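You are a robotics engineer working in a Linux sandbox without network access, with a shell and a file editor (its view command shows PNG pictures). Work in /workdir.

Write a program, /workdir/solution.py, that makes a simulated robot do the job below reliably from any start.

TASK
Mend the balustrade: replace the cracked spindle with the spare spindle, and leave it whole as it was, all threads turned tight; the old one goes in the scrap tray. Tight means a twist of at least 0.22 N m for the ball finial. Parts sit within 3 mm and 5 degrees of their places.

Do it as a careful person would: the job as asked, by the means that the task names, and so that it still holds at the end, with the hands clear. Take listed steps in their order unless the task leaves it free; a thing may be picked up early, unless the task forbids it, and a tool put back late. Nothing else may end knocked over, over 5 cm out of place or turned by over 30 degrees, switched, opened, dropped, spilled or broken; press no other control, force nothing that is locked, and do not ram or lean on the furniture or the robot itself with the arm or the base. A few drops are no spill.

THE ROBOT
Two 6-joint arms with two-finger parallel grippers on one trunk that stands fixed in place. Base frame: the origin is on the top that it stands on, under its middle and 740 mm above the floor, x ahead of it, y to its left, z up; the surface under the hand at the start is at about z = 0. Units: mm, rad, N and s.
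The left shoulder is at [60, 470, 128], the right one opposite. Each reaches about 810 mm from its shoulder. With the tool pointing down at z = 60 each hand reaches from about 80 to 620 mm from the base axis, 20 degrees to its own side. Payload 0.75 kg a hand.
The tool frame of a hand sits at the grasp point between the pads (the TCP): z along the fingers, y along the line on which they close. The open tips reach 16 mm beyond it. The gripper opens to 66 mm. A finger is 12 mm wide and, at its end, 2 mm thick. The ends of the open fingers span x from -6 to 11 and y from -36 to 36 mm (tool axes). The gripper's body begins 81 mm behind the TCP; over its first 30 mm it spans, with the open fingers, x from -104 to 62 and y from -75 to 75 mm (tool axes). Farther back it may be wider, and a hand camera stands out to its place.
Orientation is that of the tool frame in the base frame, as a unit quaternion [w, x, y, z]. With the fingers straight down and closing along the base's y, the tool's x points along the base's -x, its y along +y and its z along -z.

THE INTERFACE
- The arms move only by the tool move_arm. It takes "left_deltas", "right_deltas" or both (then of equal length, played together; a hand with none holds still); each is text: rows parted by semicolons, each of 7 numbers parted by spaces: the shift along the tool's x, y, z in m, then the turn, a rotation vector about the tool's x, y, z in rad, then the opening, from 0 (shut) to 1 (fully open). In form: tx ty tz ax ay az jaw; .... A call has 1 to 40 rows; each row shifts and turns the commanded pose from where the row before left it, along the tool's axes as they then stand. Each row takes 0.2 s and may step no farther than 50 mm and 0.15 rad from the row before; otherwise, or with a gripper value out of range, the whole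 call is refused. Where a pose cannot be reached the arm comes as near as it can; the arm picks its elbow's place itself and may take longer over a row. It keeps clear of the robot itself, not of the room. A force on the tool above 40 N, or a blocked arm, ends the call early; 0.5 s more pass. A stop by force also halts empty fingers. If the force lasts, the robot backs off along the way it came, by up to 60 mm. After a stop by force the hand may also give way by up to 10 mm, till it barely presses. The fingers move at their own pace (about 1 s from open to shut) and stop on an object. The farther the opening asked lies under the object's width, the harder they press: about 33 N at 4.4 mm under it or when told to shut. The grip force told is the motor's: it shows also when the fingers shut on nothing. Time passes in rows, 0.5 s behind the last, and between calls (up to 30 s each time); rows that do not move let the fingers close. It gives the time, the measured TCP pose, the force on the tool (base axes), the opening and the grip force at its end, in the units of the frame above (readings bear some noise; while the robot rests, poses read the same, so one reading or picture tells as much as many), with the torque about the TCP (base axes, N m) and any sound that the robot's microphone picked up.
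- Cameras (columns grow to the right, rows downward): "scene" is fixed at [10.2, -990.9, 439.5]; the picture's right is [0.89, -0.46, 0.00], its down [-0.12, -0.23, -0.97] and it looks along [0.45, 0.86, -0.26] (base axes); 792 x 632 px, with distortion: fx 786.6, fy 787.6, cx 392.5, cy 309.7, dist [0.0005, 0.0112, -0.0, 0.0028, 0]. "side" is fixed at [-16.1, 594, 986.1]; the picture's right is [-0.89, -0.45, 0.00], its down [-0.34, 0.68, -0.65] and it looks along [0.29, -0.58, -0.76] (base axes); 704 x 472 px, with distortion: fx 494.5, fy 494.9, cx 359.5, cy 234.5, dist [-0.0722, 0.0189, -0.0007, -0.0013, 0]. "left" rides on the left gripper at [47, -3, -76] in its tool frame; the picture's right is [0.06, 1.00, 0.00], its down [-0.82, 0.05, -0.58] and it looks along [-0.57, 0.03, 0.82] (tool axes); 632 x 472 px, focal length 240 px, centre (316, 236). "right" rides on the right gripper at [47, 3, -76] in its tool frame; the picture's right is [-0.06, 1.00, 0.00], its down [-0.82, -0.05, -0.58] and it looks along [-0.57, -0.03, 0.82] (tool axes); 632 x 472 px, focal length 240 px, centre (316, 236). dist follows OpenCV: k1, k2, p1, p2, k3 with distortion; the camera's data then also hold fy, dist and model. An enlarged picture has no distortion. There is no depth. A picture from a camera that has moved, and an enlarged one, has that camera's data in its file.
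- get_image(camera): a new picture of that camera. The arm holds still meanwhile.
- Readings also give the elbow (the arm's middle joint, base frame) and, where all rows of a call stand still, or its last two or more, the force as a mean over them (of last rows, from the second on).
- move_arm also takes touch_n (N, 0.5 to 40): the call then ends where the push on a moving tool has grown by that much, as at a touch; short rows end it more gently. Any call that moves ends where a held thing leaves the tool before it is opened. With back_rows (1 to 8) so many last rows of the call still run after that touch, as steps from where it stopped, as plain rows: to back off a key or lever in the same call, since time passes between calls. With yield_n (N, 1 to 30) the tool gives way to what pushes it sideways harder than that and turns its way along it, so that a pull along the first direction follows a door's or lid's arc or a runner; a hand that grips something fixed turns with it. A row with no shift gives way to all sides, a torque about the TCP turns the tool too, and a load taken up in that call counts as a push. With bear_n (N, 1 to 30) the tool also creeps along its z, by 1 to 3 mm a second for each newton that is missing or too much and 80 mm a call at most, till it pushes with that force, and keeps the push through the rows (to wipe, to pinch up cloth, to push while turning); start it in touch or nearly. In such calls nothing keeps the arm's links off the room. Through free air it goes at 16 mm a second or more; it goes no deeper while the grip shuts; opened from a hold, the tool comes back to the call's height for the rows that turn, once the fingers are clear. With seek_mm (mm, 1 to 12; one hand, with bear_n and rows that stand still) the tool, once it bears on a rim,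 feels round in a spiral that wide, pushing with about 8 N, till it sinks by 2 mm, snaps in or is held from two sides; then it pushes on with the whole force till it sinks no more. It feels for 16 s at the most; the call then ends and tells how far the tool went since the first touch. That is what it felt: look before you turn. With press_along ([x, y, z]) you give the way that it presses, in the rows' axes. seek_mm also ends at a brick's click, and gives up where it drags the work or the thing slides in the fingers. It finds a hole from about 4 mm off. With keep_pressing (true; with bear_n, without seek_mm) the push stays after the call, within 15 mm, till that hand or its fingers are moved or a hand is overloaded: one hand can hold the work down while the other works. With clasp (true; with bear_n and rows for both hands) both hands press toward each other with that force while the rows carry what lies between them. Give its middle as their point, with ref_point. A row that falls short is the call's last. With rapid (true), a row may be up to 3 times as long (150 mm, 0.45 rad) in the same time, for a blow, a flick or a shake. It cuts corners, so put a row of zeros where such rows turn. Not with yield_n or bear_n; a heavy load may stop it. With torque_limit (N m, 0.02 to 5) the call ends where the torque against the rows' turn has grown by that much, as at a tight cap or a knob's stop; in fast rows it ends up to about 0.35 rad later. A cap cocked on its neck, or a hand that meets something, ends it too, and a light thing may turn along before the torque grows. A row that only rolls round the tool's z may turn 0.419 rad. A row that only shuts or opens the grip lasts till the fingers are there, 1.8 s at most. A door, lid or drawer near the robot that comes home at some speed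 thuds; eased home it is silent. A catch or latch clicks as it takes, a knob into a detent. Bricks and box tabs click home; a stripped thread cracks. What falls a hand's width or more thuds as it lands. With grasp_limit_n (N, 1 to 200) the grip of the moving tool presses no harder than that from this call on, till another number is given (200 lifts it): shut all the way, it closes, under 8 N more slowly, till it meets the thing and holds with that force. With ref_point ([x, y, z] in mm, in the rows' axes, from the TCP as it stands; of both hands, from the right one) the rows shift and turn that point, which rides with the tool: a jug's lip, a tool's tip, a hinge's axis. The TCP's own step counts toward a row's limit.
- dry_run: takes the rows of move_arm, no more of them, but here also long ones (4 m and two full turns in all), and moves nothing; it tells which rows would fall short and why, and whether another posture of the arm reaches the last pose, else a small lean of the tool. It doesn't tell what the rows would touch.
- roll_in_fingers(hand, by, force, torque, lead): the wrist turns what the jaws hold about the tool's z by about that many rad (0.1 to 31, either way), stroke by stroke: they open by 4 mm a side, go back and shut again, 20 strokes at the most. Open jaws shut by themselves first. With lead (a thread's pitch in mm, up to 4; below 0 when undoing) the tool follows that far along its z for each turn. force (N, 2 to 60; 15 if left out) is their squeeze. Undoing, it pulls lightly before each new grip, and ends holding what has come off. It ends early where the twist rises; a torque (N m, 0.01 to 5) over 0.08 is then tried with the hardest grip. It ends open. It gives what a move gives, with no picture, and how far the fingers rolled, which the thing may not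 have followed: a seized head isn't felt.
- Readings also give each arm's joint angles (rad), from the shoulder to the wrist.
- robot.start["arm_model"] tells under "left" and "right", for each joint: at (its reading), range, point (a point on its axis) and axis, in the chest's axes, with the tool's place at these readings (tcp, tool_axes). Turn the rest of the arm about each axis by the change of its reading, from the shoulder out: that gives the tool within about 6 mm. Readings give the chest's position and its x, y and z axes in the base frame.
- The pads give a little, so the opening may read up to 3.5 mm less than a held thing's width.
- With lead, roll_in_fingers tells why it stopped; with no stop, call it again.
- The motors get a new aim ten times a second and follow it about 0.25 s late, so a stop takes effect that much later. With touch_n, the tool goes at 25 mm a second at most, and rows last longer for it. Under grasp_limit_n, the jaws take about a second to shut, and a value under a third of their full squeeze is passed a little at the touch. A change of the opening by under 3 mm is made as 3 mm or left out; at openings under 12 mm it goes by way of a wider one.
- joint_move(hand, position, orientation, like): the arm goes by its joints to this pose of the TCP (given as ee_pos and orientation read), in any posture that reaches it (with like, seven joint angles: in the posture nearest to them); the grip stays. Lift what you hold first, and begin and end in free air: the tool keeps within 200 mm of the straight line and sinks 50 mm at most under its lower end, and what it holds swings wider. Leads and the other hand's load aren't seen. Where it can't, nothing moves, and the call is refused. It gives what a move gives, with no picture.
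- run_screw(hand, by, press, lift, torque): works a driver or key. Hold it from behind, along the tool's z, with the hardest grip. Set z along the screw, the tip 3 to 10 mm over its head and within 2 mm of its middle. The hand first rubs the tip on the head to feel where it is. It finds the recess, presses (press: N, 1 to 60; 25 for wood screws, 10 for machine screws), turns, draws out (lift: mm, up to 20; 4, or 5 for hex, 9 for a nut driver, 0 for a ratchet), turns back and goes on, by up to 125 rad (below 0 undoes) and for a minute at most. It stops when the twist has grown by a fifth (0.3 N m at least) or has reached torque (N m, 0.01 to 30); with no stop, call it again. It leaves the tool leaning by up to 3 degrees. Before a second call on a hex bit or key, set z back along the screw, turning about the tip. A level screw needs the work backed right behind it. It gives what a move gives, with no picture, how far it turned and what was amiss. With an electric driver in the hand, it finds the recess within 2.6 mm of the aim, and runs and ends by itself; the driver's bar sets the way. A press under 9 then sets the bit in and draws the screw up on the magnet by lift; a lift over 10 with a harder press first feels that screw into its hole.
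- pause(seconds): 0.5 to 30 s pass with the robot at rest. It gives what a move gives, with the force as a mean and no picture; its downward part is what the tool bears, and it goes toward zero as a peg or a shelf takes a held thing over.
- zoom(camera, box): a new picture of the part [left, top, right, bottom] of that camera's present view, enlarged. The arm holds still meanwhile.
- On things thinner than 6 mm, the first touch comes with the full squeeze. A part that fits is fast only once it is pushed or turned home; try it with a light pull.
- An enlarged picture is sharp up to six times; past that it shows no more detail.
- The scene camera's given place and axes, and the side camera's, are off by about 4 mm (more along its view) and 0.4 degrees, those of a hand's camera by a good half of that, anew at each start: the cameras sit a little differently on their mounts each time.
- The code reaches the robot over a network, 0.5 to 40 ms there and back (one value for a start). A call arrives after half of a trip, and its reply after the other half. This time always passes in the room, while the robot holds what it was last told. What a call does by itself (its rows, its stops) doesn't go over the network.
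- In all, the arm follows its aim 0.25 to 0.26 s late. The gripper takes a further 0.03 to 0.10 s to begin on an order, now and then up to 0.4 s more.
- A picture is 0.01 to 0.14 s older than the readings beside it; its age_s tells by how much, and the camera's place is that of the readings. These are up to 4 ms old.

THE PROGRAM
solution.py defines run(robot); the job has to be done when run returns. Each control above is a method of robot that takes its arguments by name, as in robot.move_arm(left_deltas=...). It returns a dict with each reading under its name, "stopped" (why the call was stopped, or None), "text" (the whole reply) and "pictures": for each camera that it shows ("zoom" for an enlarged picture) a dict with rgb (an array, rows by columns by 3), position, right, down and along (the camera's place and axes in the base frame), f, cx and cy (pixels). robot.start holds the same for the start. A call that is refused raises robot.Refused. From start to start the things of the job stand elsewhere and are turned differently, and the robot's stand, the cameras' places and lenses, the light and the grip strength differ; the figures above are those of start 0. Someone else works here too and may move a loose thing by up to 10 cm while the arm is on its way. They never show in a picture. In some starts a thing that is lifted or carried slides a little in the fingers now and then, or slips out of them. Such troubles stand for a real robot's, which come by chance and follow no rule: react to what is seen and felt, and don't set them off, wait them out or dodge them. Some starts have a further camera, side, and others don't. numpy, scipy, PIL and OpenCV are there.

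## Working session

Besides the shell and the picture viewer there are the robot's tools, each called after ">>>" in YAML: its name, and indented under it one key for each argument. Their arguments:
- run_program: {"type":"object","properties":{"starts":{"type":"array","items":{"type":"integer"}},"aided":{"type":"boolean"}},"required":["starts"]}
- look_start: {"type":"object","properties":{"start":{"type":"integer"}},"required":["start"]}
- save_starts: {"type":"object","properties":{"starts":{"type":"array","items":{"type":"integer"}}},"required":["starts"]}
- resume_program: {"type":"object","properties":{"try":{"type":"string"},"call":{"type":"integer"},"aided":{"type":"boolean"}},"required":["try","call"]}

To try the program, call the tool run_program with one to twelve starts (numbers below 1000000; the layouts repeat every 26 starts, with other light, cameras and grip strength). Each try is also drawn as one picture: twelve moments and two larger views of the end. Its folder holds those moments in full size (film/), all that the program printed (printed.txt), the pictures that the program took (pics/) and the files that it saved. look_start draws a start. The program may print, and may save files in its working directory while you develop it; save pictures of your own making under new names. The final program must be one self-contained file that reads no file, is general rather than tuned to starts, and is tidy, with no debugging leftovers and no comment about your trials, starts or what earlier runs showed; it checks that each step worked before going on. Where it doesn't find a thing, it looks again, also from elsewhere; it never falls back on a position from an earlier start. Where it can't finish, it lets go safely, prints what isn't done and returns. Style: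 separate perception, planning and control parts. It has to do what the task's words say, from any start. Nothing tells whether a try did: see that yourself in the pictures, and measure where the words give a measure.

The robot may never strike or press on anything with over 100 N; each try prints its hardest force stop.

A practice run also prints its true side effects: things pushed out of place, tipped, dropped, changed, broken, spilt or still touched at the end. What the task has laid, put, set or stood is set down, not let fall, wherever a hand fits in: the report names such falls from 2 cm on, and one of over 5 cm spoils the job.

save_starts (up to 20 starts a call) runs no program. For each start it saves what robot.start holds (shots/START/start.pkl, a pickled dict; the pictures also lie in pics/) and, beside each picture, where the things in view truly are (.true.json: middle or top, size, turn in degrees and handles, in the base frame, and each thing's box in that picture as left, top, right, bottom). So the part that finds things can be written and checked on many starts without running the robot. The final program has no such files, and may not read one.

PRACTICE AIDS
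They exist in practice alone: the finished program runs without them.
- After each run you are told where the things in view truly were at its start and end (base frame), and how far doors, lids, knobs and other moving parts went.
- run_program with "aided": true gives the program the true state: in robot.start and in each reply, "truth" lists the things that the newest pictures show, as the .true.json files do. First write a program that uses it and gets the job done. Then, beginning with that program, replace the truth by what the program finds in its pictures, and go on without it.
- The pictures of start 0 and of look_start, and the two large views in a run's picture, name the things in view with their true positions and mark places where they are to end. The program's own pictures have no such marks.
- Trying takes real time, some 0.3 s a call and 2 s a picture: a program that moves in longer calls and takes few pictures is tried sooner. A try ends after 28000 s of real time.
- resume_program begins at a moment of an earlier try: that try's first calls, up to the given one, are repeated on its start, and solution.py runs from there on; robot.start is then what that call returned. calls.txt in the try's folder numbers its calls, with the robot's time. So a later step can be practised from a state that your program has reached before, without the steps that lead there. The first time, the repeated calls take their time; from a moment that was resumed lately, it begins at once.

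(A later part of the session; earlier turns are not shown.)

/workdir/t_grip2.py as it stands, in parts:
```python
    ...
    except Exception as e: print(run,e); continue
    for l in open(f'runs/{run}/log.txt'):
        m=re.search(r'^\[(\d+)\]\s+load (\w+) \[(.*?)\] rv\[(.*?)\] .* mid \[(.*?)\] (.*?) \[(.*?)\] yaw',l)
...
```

>>> run_program:
  starts: [5101,5202,5303,5404,5505,5606,5707,5808,5909,6010,6111,6212]
  aided: true

```text
start 5101: the program ran to its end; ended at 1204 s after 663 calls; force stops 0; side effects: none; picture: runs/030_start5101/film.png
truly, at the start (base frame, mm): spindle middle [235.0, -13.0, 71.0], turned -90.0 degrees; spindle middle [235.0, -71.0, 71.0], turned -90.0 degrees; spare spindle middle [252.0, -414.0, 75.0], turned -121.0 degrees; spindle middle [235.0, -187.0, 71.0], turned -90.0 degrees; top rail middle [235.0, -100.0, 130.0], turned -90.0 degrees; ball finial middle [235.0, 45.0, 159.0], turned -90.0 degrees; ball finial middle [235.0, -245.0, 159.0], turned -90.0 degrees; cracked spindle middle [235.0, -129.0, 71.0], turned -90.0 degrees; gallery scrap top [235.0, 245.0, 4.0], turned -90.0 degrees; drilled block middle [252.0, -414.0, 13.0], turned -121.0 degrees; leaflet middle [526.0, -368.0, 133.0], turned -71.0 degrees; scrap tray middle [235.0, 245.0, 18.0], turned -90.0 degrees
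truly, at the end (base frame, mm): spindle middle [235.0, -13.0, 71.0], turned -90.0 degrees; spindle middle [235.0, -71.0, 71.0], turned -90.0 degrees; spare spindle middle [234.0, -129.0, 71.0], turned -47.0 degrees; spindle middle [235.0, -187.0, 71.0], turned -90.0 degrees; top rail middle [235.0, -101.0, 130.0], turned -90.0 degrees; ball finial middle [235.0, 45.0, 160.0], turned 94.0 degrees; ball finial middle [235.0, -245.0, 160.0], turned 125.0 degrees; cracked spindle middle [235.0, 249.0, 14.0], turned -3.0 degrees; gallery scrap top [235.0, 244.0, 4.0], turned -90.0 degrees; drilled block middle [252.0, -413.0, 13.0], turned -121.0 degrees; scrap tray middle [235.0, 244.0, 18.0], turned -90.0 degrees; leaflet middle [526.0, -368.0, 133.0], turned -71.0 degrees

start 5202: the program ran to its end; ended at 1225 s after 675 calls; force stops 0; side effects: none; picture: runs/030_start5202/film.png
truly, at the start (base frame, mm): spindle middle [285.0, -13.0, 71.0], turned -90.0 degrees; spindle middle [285.0, -71.0, 71.0], turned -90.0 degrees; spare spindle middle [321.0, -404.0, 75.0], turned -120.0 degrees; spindle middle [285.0, -187.0, 71.0], turned -90.0 degrees; top rail middle [285.0, -100.0, 130.0], turned -90.0 degrees; ball finial middle [285.0, 45.0, 159.0], turned -90.0 degrees; ball finial middle [285.0, -245.0, 159.0], turned -90.0 degrees; cracked spindle middle [285.0, -129.0, 71.0], turned -90.0 degrees; gallery scrap top [285.0, 245.0, 4.0], turned -90.0 degrees; drilled block middle [321.0, -404.0, 13.0], turned -120.0 degrees; leaflet middle [527.0, -413.0, 133.0], turned -87.0 degrees; scrap tray middle [285.0, 245.0, 18.0], turned -90.0 degrees
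truly, at the end (base frame, mm): spindle middle [285.0, -13.0, 71.0], turned -90.0 degrees; spindle middle [285.0, -71.0, 71.0], turned -90.0 degrees; spare spindle middle [285.0, -130.0, 71.0], turned -45.0 degrees; spindle middle [285.0, -187.0, 71.0], turned -90.0 degrees; top rail middle [284.0, -101.0, 130.0], turned -90.0 degrees; ball finial middle [285.0, 45.0, 159.0], turned 94.0 degrees; ball finial middle [285.0, -245.0, 160.0], turned -175.0 degrees; cracked spindle middle [284.0, 251.0, 14.0], turned -3.0 degrees; gallery scrap top [285.0, 245.0, 4.0], turned -90.0 degrees; drilled block middle [321.0, -405.0, 13.0], turned -120.0 degrees; scrap tray middle [285.0, 245.0, 18.0], turned -90.0 degrees; leaflet middle [527.0, -413.0, 133.0], turned -87.0 degrees

start 5303: the program ran to its end; ended at 1266 s after 689 calls; force stops 0; side effects: none; picture: runs/030_start5303/film.png
truly, at the start (base frame, mm): spindle middle [135.0, -13.0, 71.0], turned -90.0 degrees; spindle middle [135.0, -71.0, 71.0], turned -90.0 degrees; spare spindle middle [209.0, -430.0, 75.0], turned -103.0 degrees; spindle middle [135.0, -187.0, 71.0], turned -90.0 degrees; top rail middle [135.0, -100.0, 130.0], turned -90.0 degrees; ball finial middle [135.0, 45.0, 159.0], turned -90.0 degrees; ball finial middle [135.0, -245.0, 159.0], turned -90.0 degrees; cracked spindle middle [135.0, -129.0, 71.0], turned -90.0 degrees; gallery scrap top [135.0, 245.0, 4.0], turned -90.0 degrees; leaflet middle [458.0, -339.0, 133.0], turned -72.0 degrees; drilled block middle [209.0, -430.0, 13.0], turned -103.0 degrees; scrap tray middle [135.0, 245.0, 18.0], turned -90.0 degrees
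truly, at the end (base frame, mm): spindle middle [135.0, -13.0, 71.0], turned -90.0 degrees; spindle middle [135.0, -71.0, 71.0], turned -90.0 degrees; spare spindle middle [135.0, -129.0, 71.0], turned -27.0 degrees; spindle middle [135.0, -187.0, 71.0], turned -90.0 degrees; top rail middle [135.0, -101.0, 130.0], turned -90.0 degrees; ball finial middle [135.0, 45.0, 159.0], turned 91.0 degrees; ball finial middle [135.0, -245.0, 160.0], turned -98.0 degrees; cracked spindle middle [135.0, 259.0, 14.0], turned 177.0 degrees; gallery scrap top [135.0, 245.0, 4.0], turned -90.0 degrees; drilled block middle [209.0, -430.0, 13.0], turned -103.0 degrees; leaflet middle [458.0, -339.0, 133.0], turned -72.0 degrees; scrap tray middle [135.0, 245.0, 18.0], turned -90.0 degrees

start 5404: the program ran to its end; ended at 1174 s after 650 calls; force stops 0; side effects: none; picture: runs/030_start5404/film.png
truly, at the start (base frame, mm): spindle middle [285.0, 87.0, 71.0], turned -90.0 degrees; spindle middle [285.0, 29.0, 71.0], turned -90.0 degrees; spare spindle middle [296.0, -326.0, 75.0], turned -99.0 degrees; spindle middle [285.0, -87.0, 71.0], turned -90.0 degrees; top rail middle [285.0, 0.0, 130.0], turned -90.0 degrees; ball finial middle [285.0, 145.0, 159.0], turned -90.0 degrees; ball finial middle [285.0, -145.0, 159.0], turned -90.0 degrees; cracked spindle middle [285.0, -29.0, 71.0], turned -90.0 degrees; gallery scrap top [285.0, 345.0, 4.0], turned -90.0 degrees; drilled block middle [296.0, -326.0, 13.0], turned -99.0 degrees; scrap tray middle [285.0, 345.0, 18.0], turned -90.0 degrees
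truly, at the end (base frame, mm): spindle middle [285.0, 87.0, 71.0], turned -90.0 degrees; spindle middle [285.0, 29.0, 71.0], turned -90.0 degrees; spare spindle middle [285.0, -29.0, 71.0], turned -44.0 degrees; spindle middle [285.0, -87.0, 71.0], turned -90.0 degrees; top rail middle [285.0, 1.0, 130.0], turned -90.0 degrees; ball finial middle [285.0, 145.0, 159.0], turned 50.0 degrees; ball finial middle [285.0, -145.0, 160.0], turned 101.0 degrees; cracked spindle middle [283.0, 350.0, 14.0], turned -2.0 degrees; gallery scrap top [286.0, 345.0, 4.0], turned -90.0 degrees; scrap tray middle [286.0, 345.0, 18.0], turned -90.0 degrees; drilled block middle [296.0, -326.0, 13.0], turned -99.0 degrees; leaflet middle [603.0, -411.0, 133.0], turned -88.0 degrees

start 5505: the program ran to its end; ended at 1197 s after 694 calls; force stops 0; side effects: none; picture: runs/030_start5505/film.png
truly, at the start (base frame, mm): spindle middle [285.0, 37.0, 71.0], turned -90.0 degrees; spindle middle [285.0, -21.0, 71.0], turned -90.0 degrees; spare spindle middle [189.0, -319.0, 75.0], turned -111.0 degrees; spindle middle [285.0, -137.0, 71.0], turned -90.0 degrees; top rail middle [285.0, -50.0, 130.0], turned -90.0 degrees; ball finial middle [285.0, 95.0, 159.0], turned -90.0 degrees; ball finial middle [285.0, -195.0, 159.0], turned -90.0 degrees; cracked spindle middle [285.0, -79.0, 71.0], turned -90.0 degrees; gallery scrap top [285.0, 295.0, 4.0], turned -90.0 degrees; scrap tray middle [285.0, 295.0, 18.0], turned -90.0 degrees; drilled block middle [189.0, -319.0, 13.0], turned -111.0 degrees; leaflet middle [529.0, -449.0, 133.0], turned -82.0 degrees
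truly, at the end (base frame, mm): spindle middle [285.0, 37.0, 71.0], turned -90.0 degrees; spindle middle [285.0, -21.0, 71.0], turned -90.0 degrees; spare spindle middle [285.0, -79.0, 71.0], turned -72.0 degrees; spindle middle [285.0, -137.0, 71.0], turned -90.0 degrees; top rail middle [286.0, -49.0, 130.0], turned -90.0 degrees; ball finial middle [285.0, 95.0, 159.0], turned 91.0 degrees; ball finial middle [285.0, -195.0, 160.0], turned 120.0 degrees; cracked spindle middle [283.0, 299.0, 14.0], turned -3.0 degrees; gallery scrap top [285.0, 295.0, 4.0], turned -90.0 degrees; drilled block middle [188.0, -319.0, 13.0], turned -111.0 degrees; scrap tray middle [285.0, 295.0, 18.0], turned -90.0 degrees; leaflet middle [529.0, -449.0, 133.0], turned -82.0 degrees

start 5606: the program ran to its end; ended at 1256 s after 672 calls; force stops 0; side effects: none; picture: runs/030_start5606/film.png
truly, at the start (base frame, mm): spindle middle [135.0, -13.0, 71.0], turned -90.0 degrees; spindle middle [135.0, -71.0, 71.0], turned -90.0 degrees; spare spindle middle [-4.0, -308.0, 75.0], turned -98.0 degrees; spindle middle [135.0, -187.0, 71.0], turned -90.0 degrees; top rail middle [135.0, -100.0, 130.0], turned -90.0 degrees; ball finial middle [135.0, 45.0, 159.0], turned -90.0 degrees; ball finial middle [135.0, -245.0, 159.0], turned -90.0 degrees; cracked spindle middle [135.0, -129.0, 71.0], turned -90.0 degrees; leaflet middle [405.0, -336.0, 133.0], turned -89.0 degrees; scrap tray middle [135.0, 245.0, 18.0], turned -90.0 degrees
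truly, at the end (base frame, mm): spindle middle [135.0, -13.0, 71.0], turned -90.0 degrees; spindle middle [135.0, -71.0, 71.0], turned -90.0 degrees; spare spindle middle [135.0, -129.0, 71.0], turned -123.0 degrees; spindle middle [135.0, -187.0, 71.0], turned -90.0 degrees; top rail middle [135.0, -100.0, 130.0], turned -90.0 degrees; ball finial middle [135.0, 45.0, 160.0], turned 86.0 degrees; ball finial middle [135.0, -245.0, 160.0], turned 123.0 degrees; cracked spindle middle [134.0, 263.0, 14.0], turned 177.0 degrees; leaflet middle [405.0, -336.0, 133.0], turned -89.0 degrees; scrap tray middle [135.0, 246.0, 18.0], turned -90.0 degrees; drilled block middle [-4.0, -308.0, 13.0], turned -98.0 degrees

start 5707: the program ran to its end; ended at 1220 s after 669 calls; force stops 0; side effects: none; picture: runs/030_start5707/film.png
truly, at the start (base frame, mm): spindle middle [135.0, -13.0, 71.0], turned -90.0 degrees; spindle middle [135.0, -71.0, 71.0], turned -90.0 degrees; spare spindle middle [9.0, -256.0, 75.0], turned -102.0 degrees; spindle middle [135.0, -187.0, 71.0], turned -90.0 degrees; top rail middle [135.0, -100.0, 130.0], turned -90.0 degrees; ball finial middle [135.0, 45.0, 159.0], turned -90.0 degrees; ball finial middle [135.0, -245.0, 159.0], turned -90.0 degrees; cracked spindle middle [135.0, -129.0, 71.0], turned -90.0 degrees; gallery scrap top [135.0, 245.0, 4.0], turned -90.0 degrees; leaflet middle [392.0, -386.0, 133.0], turned -106.0 degrees; scrap tray middle [135.0, 245.0, 18.0], turned -90.0 degrees
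truly, at the end (base frame, mm): spindle middle [135.0, -13.0, 71.0], turned -90.0 degrees; spindle middle [135.0, -71.0, 71.0], turned -90.0 degrees; spare spindle middle [135.0, -129.0, 71.0], turned -115.0 degrees; spindle middle [135.0, -187.0, 71.0], turned -90.0 degrees; top rail middle [135.0, -100.0, 130.0], turned -90.0 degrees; ball finial middle [135.0, 45.0, 159.0], turned 85.0 degrees; ball finial middle [135.0, -245.0, 160.0], turned 71.0 degrees; cracked spindle middle [135.0, 265.0, 14.0], turned 177.0 degrees; gallery scrap top [135.0, 245.0, 4.0], turned -90.0 degrees; leaflet middle [392.0, -386.0, 133.0], turned -106.0 degrees; scrap tray middle [135.0, 245.0, 18.0], turned -90.0 degrees; drilled block middle [9.0, -256.0, 13.0], turned -102.0 degrees

start 5808: the program ran to its end; ended at 1225 s after 674 calls; force stops 0; side effects: none; picture: runs/030_start5808/film.png
truly, at the start (base frame, mm): spindle middle [285.0, 37.0, 71.0], turned -90.0 degrees; spindle middle [285.0, -21.0, 71.0], turned -90.0 degrees; spare spindle middle [232.0, -372.0, 75.0], turned -64.0 degrees; spindle middle [285.0, -137.0, 71.0], turned -90.0 degrees; top rail middle [285.0, -50.0, 130.0], turned -90.0 degrees; ball finial middle [285.0, 95.0, 159.0], turned -90.0 degrees; ball finial middle [285.0, -195.0, 159.0], turned -90.0 degrees; cracked spindle middle [285.0, -79.0, 71.0], turned -90.0 degrees; gallery scrap top [285.0, 295.0, 4.0], turned -90.0 degrees; scrap tray middle [285.0, 295.0, 18.0], turned -90.0 degrees; drilled block middle [232.0, -372.0, 13.0], turned -64.0 degrees
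truly, at the end (base frame, mm): spindle middle [285.0, 37.0, 71.0], turned -90.0 degrees; spindle middle [285.0, -21.0, 71.0], turned -90.0 degrees; spare spindle middle [285.0, -79.0, 71.0], turned -4.0 degrees; spindle middle [285.0, -137.0, 71.0], turned -90.0 degrees; top rail middle [284.0, -50.0, 130.0], turned -90.0 degrees; ball finial middle [285.0, 95.0, 160.0], turned 93.0 degrees; ball finial middle [285.0, -195.0, 159.0], turned 131.0 degrees; cracked spindle middle [283.0, 301.0, 14.0], turned -2.0 degrees; gallery scrap top [285.0, 293.0, 4.0], turned -90.0 degrees; drilled block middle [231.0, -372.0, 13.0], turned -64.0 degrees; scrap tray middle [285.0, 293.0, 18.0], turned -90.0 degrees; leaflet middle [594.0, -440.0, 133.0], turned -99.0 degrees

start 5909: the program ran to its end; ended at 1241 s after 692 calls; force stops 0; side effects: none; picture: runs/030_start5909/film.png
truly, at the start (base frame, mm): spindle middle [285.0, -13.0, 71.0], turned -90.0 degrees; spindle middle [285.0, -71.0, 71.0], turned -90.0 degrees; spare spindle middle [285.0, -386.0, 75.0], turned -116.0 degrees; spindle middle [285.0, -187.0, 71.0], turned -90.0 degrees; top rail middle [285.0, -100.0, 130.0], turned -90.0 degrees; ball finial middle [285.0, 45.0, 159.0], turned -90.0 degrees; ball finial middle [285.0, -245.0, 159.0], turned -90.0 degrees; cracked spindle middle [285.0, -129.0, 71.0], turned -90.0 degrees; gallery scrap top [285.0, 245.0, 4.0], turned -90.0 degrees; drilled block middle [285.0, -386.0, 13.0], turned -116.0 degrees; scrap tray middle [285.0, 245.0, 18.0], turned -90.0 degrees; leaflet middle [531.0, -394.0, 133.0], turned -83.0 degrees
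truly, at the end (base frame, mm): spindle middle [285.0, -13.0, 71.0], turned -90.0 degrees; spindle middle [285.0, -71.0, 71.0], turned -90.0 degrees; spare spindle middle [285.0, -129.0, 71.0], turned -47.0 degrees; spindle middle [285.0, -187.0, 71.0], turned -90.0 degrees; top rail middle [285.0, -100.0, 130.0], turned -90.0 degrees; ball finial middle [285.0, 45.0, 160.0], turned 94.0 degrees; ball finial middle [285.0, -245.0, 160.0], turned 168.0 degrees; cracked spindle middle [285.0, 250.0, 14.0], turned -2.0 degrees; gallery scrap top [285.0, 244.0, 4.0], turned -90.0 degrees; drilled block middle [286.0, -387.0, 13.0], turned -116.0 degrees; scrap tray middle [285.0, 244.0, 18.0], turned -90.0 degrees; leaflet middle [531.0, -394.0, 133.0], turned -83.0 degrees

start 6010: the program ran to its end; ended at 1291 s after 714 calls; force stops 0; side effects: none; picture: runs/030_start6010/film.png
truly, at the start (base frame, mm): spindle middle [285.0, 37.0, 71.0], turned -90.0 degrees; spindle middle [285.0, -21.0, 71.0], turned -90.0 degrees; spare spindle middle [374.0, -324.0, 75.0], turned -103.0 degrees; spindle middle [285.0, -137.0, 71.0], turned -90.0 degrees; top rail middle [285.0, -50.0, 130.0], turned -90.0 degrees; ball finial middle [285.0, 95.0, 159.0], turned -90.0 degrees; ball finial middle [285.0, -195.0, 159.0], turned -90.0 degrees; cracked spindle middle [285.0, -79.0, 71.0], turned -90.0 degrees; gallery scrap top [285.0, 295.0, 4.0], turned -90.0 degrees; drilled block middle [374.0, -324.0, 13.0], turned -103.0 degrees; scrap tray middle [285.0, 295.0, 18.0], turned -90.0 degrees
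truly, at the end (base frame, mm): spindle middle [285.0, 37.0, 71.0], turned -90.0 degrees; spindle middle [285.0, -21.0, 71.0], turned -90.0 degrees; spare spindle middle [285.0, -79.0, 71.0], turned -39.0 degrees; spindle middle [285.0, -137.0, 71.0], turned -90.0 degrees; top rail middle [285.0, -51.0, 130.0], turned -90.0 degrees; ball finial middle [285.0, 95.0, 159.0], turned 91.0 degrees; ball finial middle [285.0, -195.0, 159.0], turned 128.0 degrees; cracked spindle middle [284.0, 299.0, 14.0], turned -3.0 degrees; gallery scrap top [285.0, 295.0, 4.0], turned -90.0 degrees; scrap tray middle [285.0, 295.0, 18.0], turned -90.0 degrees; drilled block middle [374.0, -324.0, 13.0], turned -103.0 degrees

start 6111: the program ran to its end; ended at 1212 s after 674 calls; force stops 0; side effects: none; picture: runs/030_start6111/film.png
truly, at the start (base frame, mm): spindle middle [235.0, -13.0, 71.0], turned -90.0 degrees; spindle middle [235.0, -71.0, 71.0], turned -90.0 degrees; spare spindle middle [266.0, -418.0, 75.0], turned -51.0 degrees; spindle middle [235.0, -187.0, 71.0], turned -90.0 degrees; top rail middle [235.0, -100.0, 130.0], turned -90.0 degrees; ball finial middle [235.0, 45.0, 159.0], turned -90.0 degrees; ball finial middle [235.0, -245.0, 159.0], turned -90.0 degrees; cracked spindle middle [235.0, -129.0, 71.0], turned -90.0 degrees; gallery scrap top [235.0, 245.0, 4.0], turned -90.0 degrees; drilled block middle [266.0, -418.0, 13.0], turned -51.0 degrees; scrap tray middle [235.0, 245.0, 18.0], turned -90.0 degrees; leaflet middle [599.0, -423.0, 133.0], turned -94.0 degrees
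truly, at the end (base frame, mm): spindle middle [235.0, -13.0, 71.0], turned -90.0 degrees; spindle middle [235.0, -71.0, 71.0], turned -90.0 degrees; spare spindle middle [235.0, -129.0, 71.0], turned 13.0 degrees; spindle middle [235.0, -187.0, 71.0], turned -90.0 degrees; top rail middle [236.0, -100.0, 130.0], turned -90.0 degrees; ball finial middle [235.0, 45.0, 159.0], turned 2.0 degrees; ball finial middle [235.0, -245.0, 159.0], turned 72.0 degrees; cracked spindle middle [234.0, 250.0, 14.0], turned -3.0 degrees; gallery scrap top [235.0, 245.0, 4.0], turned -90.0 degrees; drilled block middle [266.0, -418.0, 13.0], turned -51.0 degrees; scrap tray middle [235.0, 245.0, 18.0], turned -90.0 degrees; leaflet middle [599.0, -423.0, 133.0], turned -94.0 degrees

start 6212: the program ran to its end; ended at 1225 s after 673 calls; force stops 0; side effects: none; picture: runs/030_start6212/film.png
truly, at the start (base frame, mm): spindle middle [235.0, 87.0, 71.0], turned -90.0 degrees; spindle middle [235.0, 29.0, 71.0], turned -90.0 degrees; spare spindle middle [356.0, -246.0, 75.0], turned -113.0 degrees; spindle middle [235.0, -87.0, 71.0], turned -90.0 degrees; top rail middle [235.0, 0.0, 130.0], turned -90.0 degrees; ball finial middle [235.0, 145.0, 159.0], turned -90.0 degrees; ball finial middle [235.0, -145.0, 159.0], turned -90.0 degrees; cracked spindle middle [235.0, -29.0, 71.0], turned -90.0 degrees; gallery scrap top [235.0, 345.0, 4.0], turned -90.0 degrees; drilled block middle [356.0, -246.0, 13.0], turned -113.0 degrees; scrap tray middle [235.0, 345.0, 18.0], turned -90.0 degrees
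truly, at the end (base frame, mm): spindle middle [235.0, 87.0, 71.0], turned -90.0 degrees; spindle middle [235.0, 29.0, 71.0], turned -90.0 degrees; spare spindle middle [235.0, -29.0, 71.0], turned -61.0 degrees; spindle middle [235.0, -87.0, 71.0], turned -90.0 degrees; top rail middle [234.0, -1.0, 130.0], turned -90.0 degrees; ball finial middle [235.0, 145.0, 159.0], turned -145.0 degrees; ball finial middle [235.0, -145.0, 159.0], turned 94.0 degrees; cracked spindle middle [234.0, 325.0, 14.0], turned -3.0 degrees; gallery scrap top [235.0, 345.0, 4.0], turned -90.0 degrees; scrap tray middle [235.0, 345.0, 18.0], turned -90.0 degrees; drilled block middle [357.0, -246.0, 13.0], turned -113.0 degrees; leaflet middle [601.0, -353.0, 133.0], turned -108.0 degrees
```

```bash
cd /workdir; grep -H -E "TROUBLE in (take_off|fit_|discard|survey|tell)|thud" runs/030*/log.txt | sed -E 's/runs\///; s/\/log.txt//; s/ +/ /g' | cut -c1-130 | head -30
```

```text
030_start5303:[443] TROUBLE in fit_finial the finial is not where it was
030_start5909:[394] TROUBLE in fit_rail the rail is not where it was
030_start6010:[369] TROUBLE in fit_rail the rail is not where it was
030_start6010:[383] TROUBLE in fit_rail the rail could not be taken as it lay
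030_start6010:[400] TROUBLE in fit_rail the rail could not be taken as it lay
```

```bash
cd /workdir && ls && cat build.sh && wc -l src/*.py 2>/dev/null; cat show.sh
```

```text
bak
build.sh
chk.py
colours.py
dev.py
e1.py
e6.py
e7.py
e8.py
edit.py
fake.py
fing.pkl
fits.pkl
lib0.py
meas.py
mont.py
mounts.pkl
pics
runs
scan.py
shots
show.sh
slides.py
solution.py
src
start0
summ.py
t1.py
t10.py
t11.py
t2.py
t3.py
t4.py
t5.py
t6.py
t7.py
t8.py
t9.py
t_grip.py
t_grip2.py
t_lean.py
t_loose.py
t_map.py
t_scan.py
t_slide.py
undefined.py
vis0.py
#!/bin/bash
cd /workdir
if [ "$1" = final ]; then cat src/[a-y]_*.py > solution.py; else cat src/[a-z]_*.py > solution.py; fi
python3 -c "exec(compile(open('solution.py').read().split('# ---- development')[0],'s','exec'))" && wc -l solution.py
    99 src/a_geom.py
   337 src/b_edges.py
   146 src/c_models.py
   115 src/d_search.py
   284 src/e_scene.py
   123 src/f_kin.py
   233 src/g_plan.py
   219 src/h_arm.py
   539 src/i_job.py
   166 src/z_debug.py
  2261 total
show () 
{ 
    awk -v a=$2 -v b=$3 '{n=substr($1,2)+0} n>=a&&n<=b' runs/$1/log.txt | grep -v -E "refine|search|locate|TROUBLE in (discard|pick|take)|>> (pick_up|recover|find)|twisted|  mv " | sed -E 's/ +/ /g; s/; the commanded pose is now the measured one//' | cut -c1-${4:-190};
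    echo
}
brief () 
{ 
    awk -v a=$2 '{n=substr($1,2)+0} n>=a' runs/$1/log.txt | grep -E "INJECT|spot .* True|spot_seated .* True|confirm|took|TROUBLE in (fit|take|disc)|>> (drag|fit_|take_off|discard)|CALL.*(force|left the)" | sed -E 's/ +/ /g; s/CALL move_arm \{[^}]*\}//' | cut -c1-165 | head -$3
}
```

```bash
cd /workdir && cat src/i_job.py
```

```text
# ======================================================================================
# The job
# ======================================================================================

PITCH, STROKE = 1.25, 4.6
RISE = PITCH * STROKE / (2 * np.pi)
# The twist that is aimed at and the least that passes, beyond the wrist's friction, in N m.
FIRM, TIGHT = 0.32, 0.26
# Rounds of views (x, y, heading in degrees) for the left hand, in the base frame; the right hand mirrors them.
SURVEYS = (((330, 240, 0), (240, 220, 0), (160, 220, 0), (230, 260, -70), (230, 260, -160), (230, 260, 70)),
           ((400, 200, -30), (300, 130, 0), (200, 130, 0), (300, 130, -90)))
# Places over the whole table from which a missing thing is looked for, in the base frame.
SWEEP = np.array([[x, y, 0] for x in (120, 300, 480) for y in (-560, -380, -200, 0, 200, 380, 560)])
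# Sideways offsets at which a part is offered to its hole, one after the other.
OFFERS = np.vstack([np.zeros((3, 3)), 1.0 * ring(np.arange(4) * np.pi / 2), np.zeros((1, 3)),
                    1.8 * ring(np.arange(6) * np.pi / 3 + 0.5)])


class Worker:
    """Both hands, with the skills that the job is made of. Only one hand is at work at a time."""

    def __init__(self, robot):
        self.hands = [Hand(robot, side) for side in ('left', 'right')]
        self.scene, self.busy = Scene(), None
        self.reserved, self.tried_grasps = [], []

    # ---- getting about

    def nearest_hands(self, point):
        return sorted(self.hands, key=lambda hand: np.linalg.norm((hand.shoulder() - point)[:2]))

    def employ(self, hand):
        """The hand to go on with, with the other one out of its way. A hand that holds something stays at work."""
        if self.busy and self.busy.load:
            return self.busy
        if self.busy not in (None, hand):
            self.rest(self.busy)
        self.busy = hand
        return hand

    def travel(self, hand, pose, within=(3.0, 1.5)):
        route = plan_route(self.scene.room_without(hand.load), hand, pose)
        if route is None:
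            raise Trouble(f'the {hand.side} hand cannot reach its goal')
        for target in (*route, pose):
            if max(hand.miss(target)) > 3:
                hand.move(target, pace=22 if hand.load else 30)
                hand.settle(target, (6.0, 3.0), 3)
        hand.settle(pose, within)

    def rest(self, hand):
        self.travel(hand, hand.calibration.base() @ hand_pose((240, 420 * hand.sign, 330), 0), (9, 4))

    def look_from(self, place, height, turn=0.0, along=None, back=0.0):
        """Look at a place from above and some way back.

        The hand faces away from its shoulder but for the turn, or either way along a given heading."""
        hand = self.employ(self.nearest_hands(place)[0])
        facing = hand.bearing(place) + turn
        if along is not None:
            facing += wrapped(along - facing, np.pi)
        place = place - back * rot_z(facing)[:, 0]
        self.travel(hand, plan_lookout(self.scene.room_without(hand.load), hand, place, height, facing), (6, 3))
        if hand.load:
            return self.scene.check_load(hand)
        hand.set_jaws(hand.FULL_GAP)
        return self.scene.look(hand)

    # ---- finding things

    def find(self, part):
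        """Look for a loose part: where it was, then from higher up and other sides, then all over the table."""
        def close_view(pose, height=0):
            along = heading(pose) if part in (self.scene.rail, self.scene.tray) else None
            height = max(height, {Finial: 130, Spindle: 150, Container: 215, Rail: 230}[type(part)])
            return apply(pose, part.middle), height, 0, along, 130 + max(height - 230, 0)

        last, base, hints = apply(part.pose, part.middle), self.hands[0].calibration.base(), []
        views = [close_view(part.pose, 230 * part.dropped), close_view(part.pose, 300),
                 (last, 300, 90 * DEG, None, 260), (last, 300, -90 * DEG, None, 260)]
        places = sorted(apply(base, SWEEP), key=lambda place: np.linalg.norm(place - last))
        views += [(place, 300, turn * DEG, None, 330) for turn in (0, 120, -120) for place in places]
        while views:
            place, height, turn, along, radius = views.pop(0)
            sight = self.look_from(place, height, turn, along)
            if part.dropped and self.scene.spot_seated(sight, part) or self.scene.spot([sight], part, place, radius):
                return
            hint = self.scene.hint
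            if hint is not None and len(hints) < 15 and all(np.linalg.norm(hint - other) > 60 for other in hints):
                hints.append(hint)
                views.insert(0, close_view(hint))
        raise Trouble(f'the {part.name} was not found')

    def inspect(self, part):
        """Measure a seated part, if need be from a second place, and tell whether it sits where it belongs."""
        for back, height in ((35, 235), (-25, 235)) if isinstance(part, Rail) else ((90, 205), (35, 235)):
            sight = self.look_from(part.home[:3, 3], height, along=0.0, back=back)
            if self.scene.spot_seated(sight, part) and is_home(part):
                return True
        return False

    # ---- picking up and setting down

    def drag(self, rail):
        """Press on a rail that cannot be grasped where it lies, and draw it along with shut fingertips."""
        for hand in self.nearest_hands(rail.place):
            pose, stroke = plan_drag(self.scene.room_without(rail), hand, rail)
            if pose is not None:
                self.employ(hand).set_jaws(0)
                self.travel(hand, shifted(pose, 20 * UP))
                hand.move(shifted(pose, 8 * UP), pace=6)
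                hand.sink(shifted(pose, 8 * UP), 20)
                hand.move(shifted(hand.calibration.true(hand.aimed), stroke), pace=6, mode=BLIND)
                self.scene.lose(rail)
                hand.back_off()
                return

    def reach_for(self, part, goal):
        """Bring open fingers round a part, if possible those of the hand that is nearest to its goal."""
        for hand in self.nearest_hands(goal):
            grasp, gap = plan_grasp(self.scene.room_without(part), hand, part, self.tried_grasps)
            if grasp is not None:
                break
        else:
            if isinstance(part, Rail) and not part.seated:
                self.drag(part)
            raise Trouble(f'the {part.name} could not be taken as it lay')
        if not part.seated:
            self.tried_grasps.append(grasp)
        self.employ(hand).set_jaws(gap)
        self.travel(hand, backed(grasp, 40))
        sight, subject = self.scene.look(hand), part if part in self.scene.parts else self.scene.block
        if not subject.seated and not self.scene.confirm(sight, subject):
            raise Trouble(f'the {part.name} is not where it was')
        if subject is not part:
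            part.pose = part.seat = shifted(subject.pose, BLOCK_TOP * UP)
        hand.approach(min(list_grasps(hand, part), key=lambda pose: apart(pose, grasp)))
        return hand

    def pick_up(self, part, goal):
        """Get a part into a hand, clear of whatever it sat in or on."""
        if self.busy and self.busy.load is part:
            return self.busy
        scene, block = self.scene, self.scene.block
        in_block = part is scene.spare and block.shapes is not BLOCK
        if in_block:
            self.find(block)
            part.pose = shifted(block.pose, BLOCK_TOP * UP)
        elif not part.seated:
            self.find(part)
        hand = self.reach_for(part, goal)
        if isinstance(part, Finial) and part.seated:
            self.twist_off(hand, part)
        else:
            hand.take(part)
        if in_block:
            block.name, block.shapes, part.seated = 'block', BLOCK, True
            scene.add(part)
        hand.rise({Finial: 26, Rail: 42, Spindle: 36}[type(part)])
        part.seated = part.dropped = False
        self.tried_grasps.clear()
        scene.check_load(hand)
        return hand

    def park(self, hand, near):
        """Stand a held finial or rail on a free part of the table."""
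        part = hand.load
        for _ in range(3):
            tool = plan_parking(self.scene.room_without(part, self.reserved), hand, part, hand.grip, near)
            if tool is None:
                raise Trouble(f'there is no room for the {part.name} on the table')
            goal = tool @ hand.grip
            self.travel(hand, shifted(tool, 150 * UP), (6, 3))
            if not self.scene.refresh(self.scene.check_load(hand), part):
                break
        self.travel(hand, shifted(goal @ inverse(hand.grip), 28 * UP))
        self.scene.check_load(hand)
        tool = goal @ inverse(hand.grip)
        for height in (16, 10, 6):
            hand.move(shifted(tool, height * UP), pace=8)
        hand.sink(shifted(tool, 6 * UP), 14)
        part.dropped = hand.holds_aslant()
        hand.let_go()
        part.pose = frame(part.place * [1, 1, 0], rot_z(heading(part.pose)))
        hand.back_off()

    def lay(self, hand, beds):
        """Lay a held spindle down flat: its foot first, then it swings down in a light grip."""
        part = hand.load
        arc = plan_laying(self.scene.room_without(part), hand, beds)
        if arc is None:
            raise Trouble(f'there is no place in reach to lay the {part.name}')
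        self.travel(hand, shifted(arc[0], 55 * UP), (6, 3))
        if self.scene.refresh(self.scene.check_load(hand), part):
            raise Trouble(f'the place for the {part.name} has changed')
        hand.move(shifted(arc[0], 14 * UP), pace=15)
        hand.settle(shifted(arc[0], 14 * UP), (3, 1.5))
        hand.move(arc[0], pace=6)
        hand.set_jaws(0, 10)
        for pose in arc[1:]:
            hand.move(pose, pace=8)
        hand.let_go()
        self.scene.lose(part)
        part.pose = frame(arc[-1][:3, 3] - part.middle)
        hand.back_off(120)

    def set_down(self, hand, near):
        if isinstance(hand.load, Spindle):
            self.lay(hand, list_beds(self.scene.room_without(hand.load), hand, near))
        else:
            self.park(hand, near)

    def pass_on(self, hand, goal):
        """Leave the load where the other hand can take it, as this one does not reach its goal."""
        name = hand.load.name
        self.set_down(hand, (self.hands[0].shoulder() + self.hands[1].shoulder()) / 2)
        raise Trouble(f'the {hand.side} hand cannot bring the {name} to its place')

    def offer(self, hand, target, mouth, offset):
        """Bring the load to just above the mouth of its hole. target(place) poses the tool."""
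        hand.move(target(mouth + 14 * UP), pace=12)
        hand.settle(target(mouth + 14 * UP), (3, 1))
        self.scene.check_load(hand)
        for height in (9, 5, 3, 1.5):
            hand.move(target(mouth + offset + height * UP), pace=4)
        return target(mouth + offset + 1.5 * UP)

    # ---- threads

    def regrip(self, hand, finial, height, turn, squeeze=200):
        """Take a seated finial anew, with the wrist turned so that it has a whole stroke ahead of it."""
        if hand.load:
            hand.let_go()
        finial.pose = frame((*finial.home[:2, 3], np.clip(height, RAIL_TOP, STUD_TOP - 2)))
        grasp = hand_pose(finial.place + (BALL_HEIGHT + 2) * UP, hand.bearing(finial.place) - turn / 2)
        hand.move(grasp)
        hand.settle(grasp)
        hand.take(finial, squeeze)

    def twist_off(self, hand, finial):
        height = finial.place[2]
        for stroke in range(18):
            self.regrip(hand, finial, height + stroke * RISE, STROKE)
            hand.twist(STROKE, RISE)
            if hand.comes_up():
                return
        raise Trouble('a finial did not come off')

    def start_thread(self, hand, finial):
        """Set the held finial on its stud and turn it until a light pull shows that the thread has taken."""
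        mouth = finial.home[:3, 3] + (STUD_TOP - 1.5 - RAIL_TOP) * UP
        facing = hand.bearing(mouth) + STROKE / 2
        for offset in OFFERS[:8]:
            start = self.offer(hand, lambda place: upright(place, hand.grip, facing), mouth, offset)
            hand.sink(start, 8)
            hand.set_jaws(0, 12)
            finial.seated = True
            hand.twist(-STROKE, -RISE, 0.2, torque_limit=0.15)
            hand.set_jaws(0)
            if not hand.comes_up():
                return
            finial.seated = False
            hand.ease_off()
        hand.back_off(15)
        self.park(hand, finial.place)
        raise Trouble('a finial did not take its thread')

    def run_down(self, hand, finial):
        """Turn a finial down its thread in a light grip until it stops. Gives the torque that the idle wrist reads."""
        idle, stops = [], 0
        for stroke in range(11):
            self.regrip(hand, finial, STUD_TOP - 3 - stroke * RISE, -STROKE, 12)
            hand.twist(-STROKE, -RISE, 0.2, torque_limit=0.15)
            stops = stops + 1 if hand.stopped else 0
            if not stops:
                idle.append(hand.torque)
            if stops > 1:
                break
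        return max(np.median(idle[:6] or [0.1]), 0)

    def tighten(self, hand, finial, idle):
        """Twist with the full grip. The fingers slip at a torque that changes as they go round the ball."""
        for _ in range(3):
            self.regrip(hand, finial, RAIL_TOP, -STROKE / 2)
            torques, most = [0.0, 0.0], 0.0
            for _ in range(80):
                hand.twist(-0.018)
                torques.append(hand.torque - idle)
                most = max(most, np.mean(torques[-3:]))
                if most > FIRM:
                    break
            if most > TIGHT:
                return
        raise Trouble('a finial did not get tight')


class Job(Worker):
    """The steps of the repair. Each one can be begun again from wherever a trouble has left things."""
    through = False

    def survey(self):
        """Look all round from above, tie both arms to the balustrade and find the tray and the spare."""
        scene, taken = self.scene, []
        for hand in self.hands:
            hand.calibration = Calibration(hand.kinematics, np.eye(4))
            hand.set_jaws(hand.FULL_GAP)
            shots, height = [], max(hand.reading[2, 3], 330)
            for views in SURVEYS:
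                for x, y, facing in views:
                    pose = hand_pose((x, y * hand.sign, height), facing * DEG * hand.sign)
                    hand.move(pose)
                    hand.settle(pose, (9, 4))
                    shots.append((hand.snap(), hand.reading))
                if scene.tie(hand, shots):
                    break
            else:
                raise Trouble('the balustrade was not found')
            hand.move(hand.calibration.base() @ hand_pose((240, 420 * hand.sign, height), 0))
            taken += [(hand, *shot) for shot in shots]
        for hand, view, reading in taken:
            scene.sight(hand, view, hand.calibration.true(reading))
        later = [self.look_from(finial.place, 240, turn * DEG) for finial in scene.finials for turn in (-50, 40)]
        scene.room = Room()
        sights = [scene.sight(hand, view, hand.calibration.true(reading)) for hand, view, reading in taken]
        for sight in later:
            scene.room.learn(sight)
        for part in (scene.tray, scene.block):
            if not scene.spot(sights + later, part, np.zeros(3), 520):
                self.find(part)

    def reserve_room(self):
        """Keep the best place for the rail free of the finials."""
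        rail, hand = self.scene.rail, self.rail_hand()
        grip = inverse(list_grasps(hand, rail)[0]) @ rail.pose
        tool = plan_parking(self.scene.room_without(None), hand, rail, grip, rail.place)
        self.reserved = [] if tool is None else [Body([Box([0, 0, 25], [80, 346, 50], 'wood')], tool @ grip)]

    def rail_hand(self):
        """The hand for the rail's middle: in case of doubt, the one on the spare's side."""
        return self.nearest_hands(5 * unit(self.scene.block.place))[0]

    def take_off(self, part):
        """Take a finial or the rail off the balustrade and stand it on the table."""
        if part is self.scene.rail:
            self.reserved = []
        goal = self.rail_hand().shoulder() if part is self.scene.rail else part.home[:3, 3]
        hand = self.pick_up(part, goal)
        self.park(hand, part.place)

    def tell_cracked(self):
        scene = self.scene
        for back, height in ((35, 235), (90, 205), (-25, 235)):
            sight = self.look_from(30 * unit(scene.tray.place), height, along=0.0, back=back)
            greyness = [scene.greyness(sight, part) for part in scene.spindles]
            if max(greyness) > 0.3 and np.diff(np.sort(greyness))[-1] > 0.8:
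                scene.cracked = scene.spindles[int(np.argmax(greyness))]
                scene.cracked.name, scene.cracked.shapes = 'cracked spindle', spindle('grey')
                scene.spare.home = scene.cracked.home
                return
        raise Trouble('the cracked spindle could not be told from the others')

    def discard(self):
        scene, cracked, tray = self.scene, self.scene.cracked, self.scene.tray
        hand = self.pick_up(cracked, tray.place)
        if hand is not self.nearest_hands(tray.place)[0]:
            self.pass_on(hand, tray.place)
        self.find(tray)
        self.lay(hand, [shifted(tray.pose, TRAY_FLOOR * UP)])
        if not self.in_tray(cracked):
            raise Trouble('the cracked spindle does not lie in the tray')

    def in_tray(self, part):
        tray = self.scene.tray
        self.find(tray)
        self.find(part)
        ends = apply(inverse(tray.pose) @ part.pose, [-TENON * UP, HEAD * UP])
        return bool(np.all(np.abs(ends) < [62, 102, 40]))

    def fit_spare(self):
        spare = self.scene.spare
        hand = self.pick_up(spare, spare.home[:3, 3] + 30 * unit(self.scene.block.place))
        mouth = spare.home[:3, 3] + TENON * UP
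        stances = [upright(spare.home[:3, 3], hand.grip, hand.inward() + turn) for turn in TURNS]
        stance = roomiest(self.scene.room_without(spare), reachable(hand, stances, 60))
        if stance is None:
            self.pass_on(hand, mouth)
        facing = facing_of(stance)
        self.travel(hand, upright(mouth + 18 * UP, hand.grip, facing))
        spare.seat = spare.home
        for offset in OFFERS:
            hand.sink(self.offer(hand, lambda place: upright(place, hand.grip, facing), mouth, offset), 26)
            if spare.place[2] < BASE_TOP + TENON / 2:
                break
            hand.ease_off()
        else:
            raise Trouble('the spare spindle did not go into its hole')
        hand.let_go()
        spare.pose, spare.seated = spare.home, True
        hand.back_off(55)
        if not self.inspect(spare):
            raise Trouble('the spare spindle does not stand in its place')

    def fit_rail(self):
        rail = self.scene.rail
        hand = self.pick_up(rail, self.rail_hand().shoulder())
        turns = [turn for turn in (0, np.pi) if hand.reaches(frame(175 * UP, rot_z(turn)) @ inverse(hand.grip))]
        if not turns:
            self.pass_on(hand, rail.home[:3, 3])
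        rail.seat = frame(POST_TOP * UP, rot_z(turns[0]))

        def target(place):
            return frame(place, rail.seat[:3, :3]) @ inverse(hand.grip)

        def highest():
            self.scene.check_load(hand)
            return apply(rail.pose, [[0, y, 0] for y in POSTS])[:, 2].max()

        self.travel(hand, target((STUD_TOP + 18) * UP))
        for offset in OFFERS:
            hand.sink(self.offer(hand, target, STUD_TOP * UP, offset), 8, STEERED)
            if highest() < STUD_TOP - 1:
                break
            hand.ease_off()
        else:
            raise Trouble('the rail did not find the studs')
        rail.seated = True
        hand.sink(hand.calibration.true(hand.aimed), 30, BLIND, 10)
        hand.let_go()
        hand.back_off()
        if not self.inspect(rail):
            raise Trouble('the rail did not go home')

    def fit_finial(self, finial):
        home = finial.home[:3, 3]
        for _ in range(4):
            hand = self.pick_up(finial, home)
            if not hand.holds_aslant():
                break
            self.park(hand, finial.place)
        else:
            raise Trouble('a finial could not be stood up')
        above = upright(home + 28 * UP, hand.grip, -np.sign(home[1]) * 90 * DEG)
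        if not hand.reaches(above):
            self.pass_on(hand, home)
        self.travel(hand, above)
        self.scene.check_load(hand)
        self.start_thread(hand, finial)
        idle = self.run_down(hand, finial)
        hand.let_go()
        hand.back_off()
        if not self.inspect(finial):
            raise Trouble('a finial did not run down to the rail')
        self.tighten(self.reach_for(finial, home), finial, idle)
        hand.let_go()
        finial.pose = finial.home
        hand.back_off()

    def steps(self):
        """The steps in their order, as (what it does, method, arguments); each is yielded only once it can begin."""
        scene = self.scene
        yield 'find the parts', self.survey
        if scene.tray not in scene.parts or scene.block not in scene.parts:
            return
        yield 'find room for the rail', self.reserve_room
        for finial in scene.finials[::-1]:
            yield 'unscrew a finial', self.take_off, finial
        if any(finial.seated for finial in scene.finials):
            return
        yield 'lift off the rail', self.take_off, scene.rail
        if scene.rail.seated:
            return
        yield 'tell the cracked spindle', self.tell_cracked
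        if not scene.cracked:
            return
        yield 'put the cracked spindle in the tray', self.discard
        if scene.cracked.seated:
            return
        yield 'fit the spare spindle', self.fit_spare
        if not scene.spare.seated:
            return
        yield 'put the rail back', self.fit_rail
        if not scene.rail.seated:
            return
        for finial in scene.finials:
            yield 'screw a finial on tight', self.fit_finial, finial
        self.through = True

    def recover(self, trouble):
        """After a trouble, leave a seated part where it is and bring the hand up out of the work."""
        hand = self.busy
        if isinstance(trouble, Lost):
            self.scene.lose(trouble.part)
        if hand is None:
            return
        if not hand.load:
            hand.set_jaws(max(hand.opening, 44))
        elif hand.load.seated and hand.load.place[2] < hand.load.seat[2, 3] + 10:
            hand.let_go()
        else:
            hand.load.seated = False
        hand.back_off(np.clip(215 - hand.pose[2, 3], 0, 45))

    def finish(self):
        """Set down what is still held, and bring the hands clear."""
        hand = self.busy
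        if hand and hand.load:
            self.set_down(hand, hand.load.place)
        if hand:
            self.rest(hand)


def attempt(job, robot, step, *arguments, tries=7):
    """Carry out a step, beginning it again after each trouble. Gives the last trouble if it never works."""
    trouble = None
    for tries_left in range(tries, -1, -1):
        try:
            if trouble:
                job.recover(trouble)
            if tries_left:
                step(*arguments)
                return None
        except (Trouble, robot.Refused, ValueError) as error:
            trouble = error
    return trouble


def run(robot):
    job = Job(robot)
    for name, *call in job.steps():
        trouble = attempt(job, robot, *call)
        if trouble:
            print(f'Not done: {name}, as {trouble}.')
            attempt(job, robot, job.finish)
    if not job.through:
        print('Not done: the later steps, so the balustrade is not mended.')
    if attempt(job, robot, job.finish):
        print('Not done: bring the hands clear.')
```

```bash
cd /workdir && ls runs | tail -15; . ./show.sh; brief 030_start6010 369 30
```

```text
029_start1561
029_start1562
029_start4016
030_start5101
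030_start5202
030_start5303
030_start5404
030_start5505
030_start5606
030_start5707
030_start5808
030_start5909
030_start6010
030_start6111
030_start6212
[369] confirm rail False [-127. -17.7 0. ] rv[ 0. 0. -0.2] tilt 0 mid [-127. -17.7 8. ] top rail [-69. 46. 8.] yaw -90.0 tilt 0
[369] TROUBLE in fit_rail the rail is not where it was
[371] >> fit_rail
[374] spot rail True [-69. 45.7 0. ] rv[0. 0. 0.5] tilt 0 mid [-69. 45.7 8. ] top rail [-69. 46. 8.] yaw -90.0 tilt 0
[374] >> drag rail
[383] TROUBLE in fit_rail the rail could not be taken as it lay
[385] >> fit_rail
[390] spot rail True [-75.1 45.5 -0.1] rv[-0. 0. 0.1] tilt 0 mid [-75.1 45.5 7.9] top rail [-75. 45. 8.] yaw -90.0 tilt 0
[390] >> drag rail
[400] TROUBLE in fit_rail the rail could not be taken as it lay
[402] >> fit_rail
[419] spot rail True [-93.4 43.4 12.9] rv[-3.4 0. -2.9] tilt 3 mid [-93.3 43.9 20.9] top rail [-94. 46. 8.] yaw -93.0 tilt 0
[424] confirm rail True [-94.2 45.9 1.1] rv[-0.4 -0.1 -3.4] tilt 0 mid [-94.2 46. 9.1] top rail [-94. 46. 8.] yaw -93.0 tilt 0
[430] took rail gap 31.2 grip [-0.3 0.4 18.3] rv[-127.4 127.1 -0.2] [0.7 0.7 1.3 0.9 0.6 1. ]
[469] spot_seated rail True [ -0.1 -0.5 121.1] rv[-0. -0.4 -0.1] tilt 0 mid [ -0.1 -0.5 129.1] top rail [ 0. -1. 130.] yaw -90.0 tilt 0
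[469] >> fit_finial finial
[473] spot finial True [ 152.8 -147.6 0. ] rv[0. 0. 0.] tilt 0 mid [ 152.8 -147.6 21.7] ball finial [ 153. -148. 22.] yaw -14.0 tilt 0
[477] confirm finial True [ 152.7 -147.5 0. ] rv[0. 0. 0.] tilt 0 mid [ 152.7 -147.5 21.7] ball finial [ 153. -148. 22.] yaw -14.0 tilt 0
[483] took finial gap 32.4 grip [ 0.9 0.9 30.3] rv[-55.2 171.3 0. ] [0.8 0.8 1.2 0.6 0.7 0.8]
[563] spot_seated finial True [ -0.4 -144.6 137.9] rv[0. 0. 0.] tilt 0 mid [ -0.4 -144.6 159.6] ball finial [ 0. -145. 160.] yaw 131.0 tilt 0
[582] >> fit_finial finial
[587] spot finial True [153.7 183.2 0. ] rv[0. 0. 0.] tilt 0 mid [153.7 183.2 21.7] ball finial [154. 183. 22.] yaw -18.0 tilt 0
[591] confirm finial True [153.8 183.3 0. ] rv[0. 0. 0.] tilt 0 mid [153.8 183.3 21.7] ball finial [154. 183. 22.] yaw -18.0 tilt 0
[597] took finial gap 32.8 grip [-1.6 -0.2 27.5] rv[ 64.1 168. 0.2] [1.4 0.8 0.7 0.7 0.8 0.7]
[675] spot_seated finial True [ -0.4 145. 138.5] rv[0. 0. 0.] tilt 0 mid [ -0.4 145. 160.1] ball finial [ 0. 145. 160.] yaw 104.0 tilt 0
```

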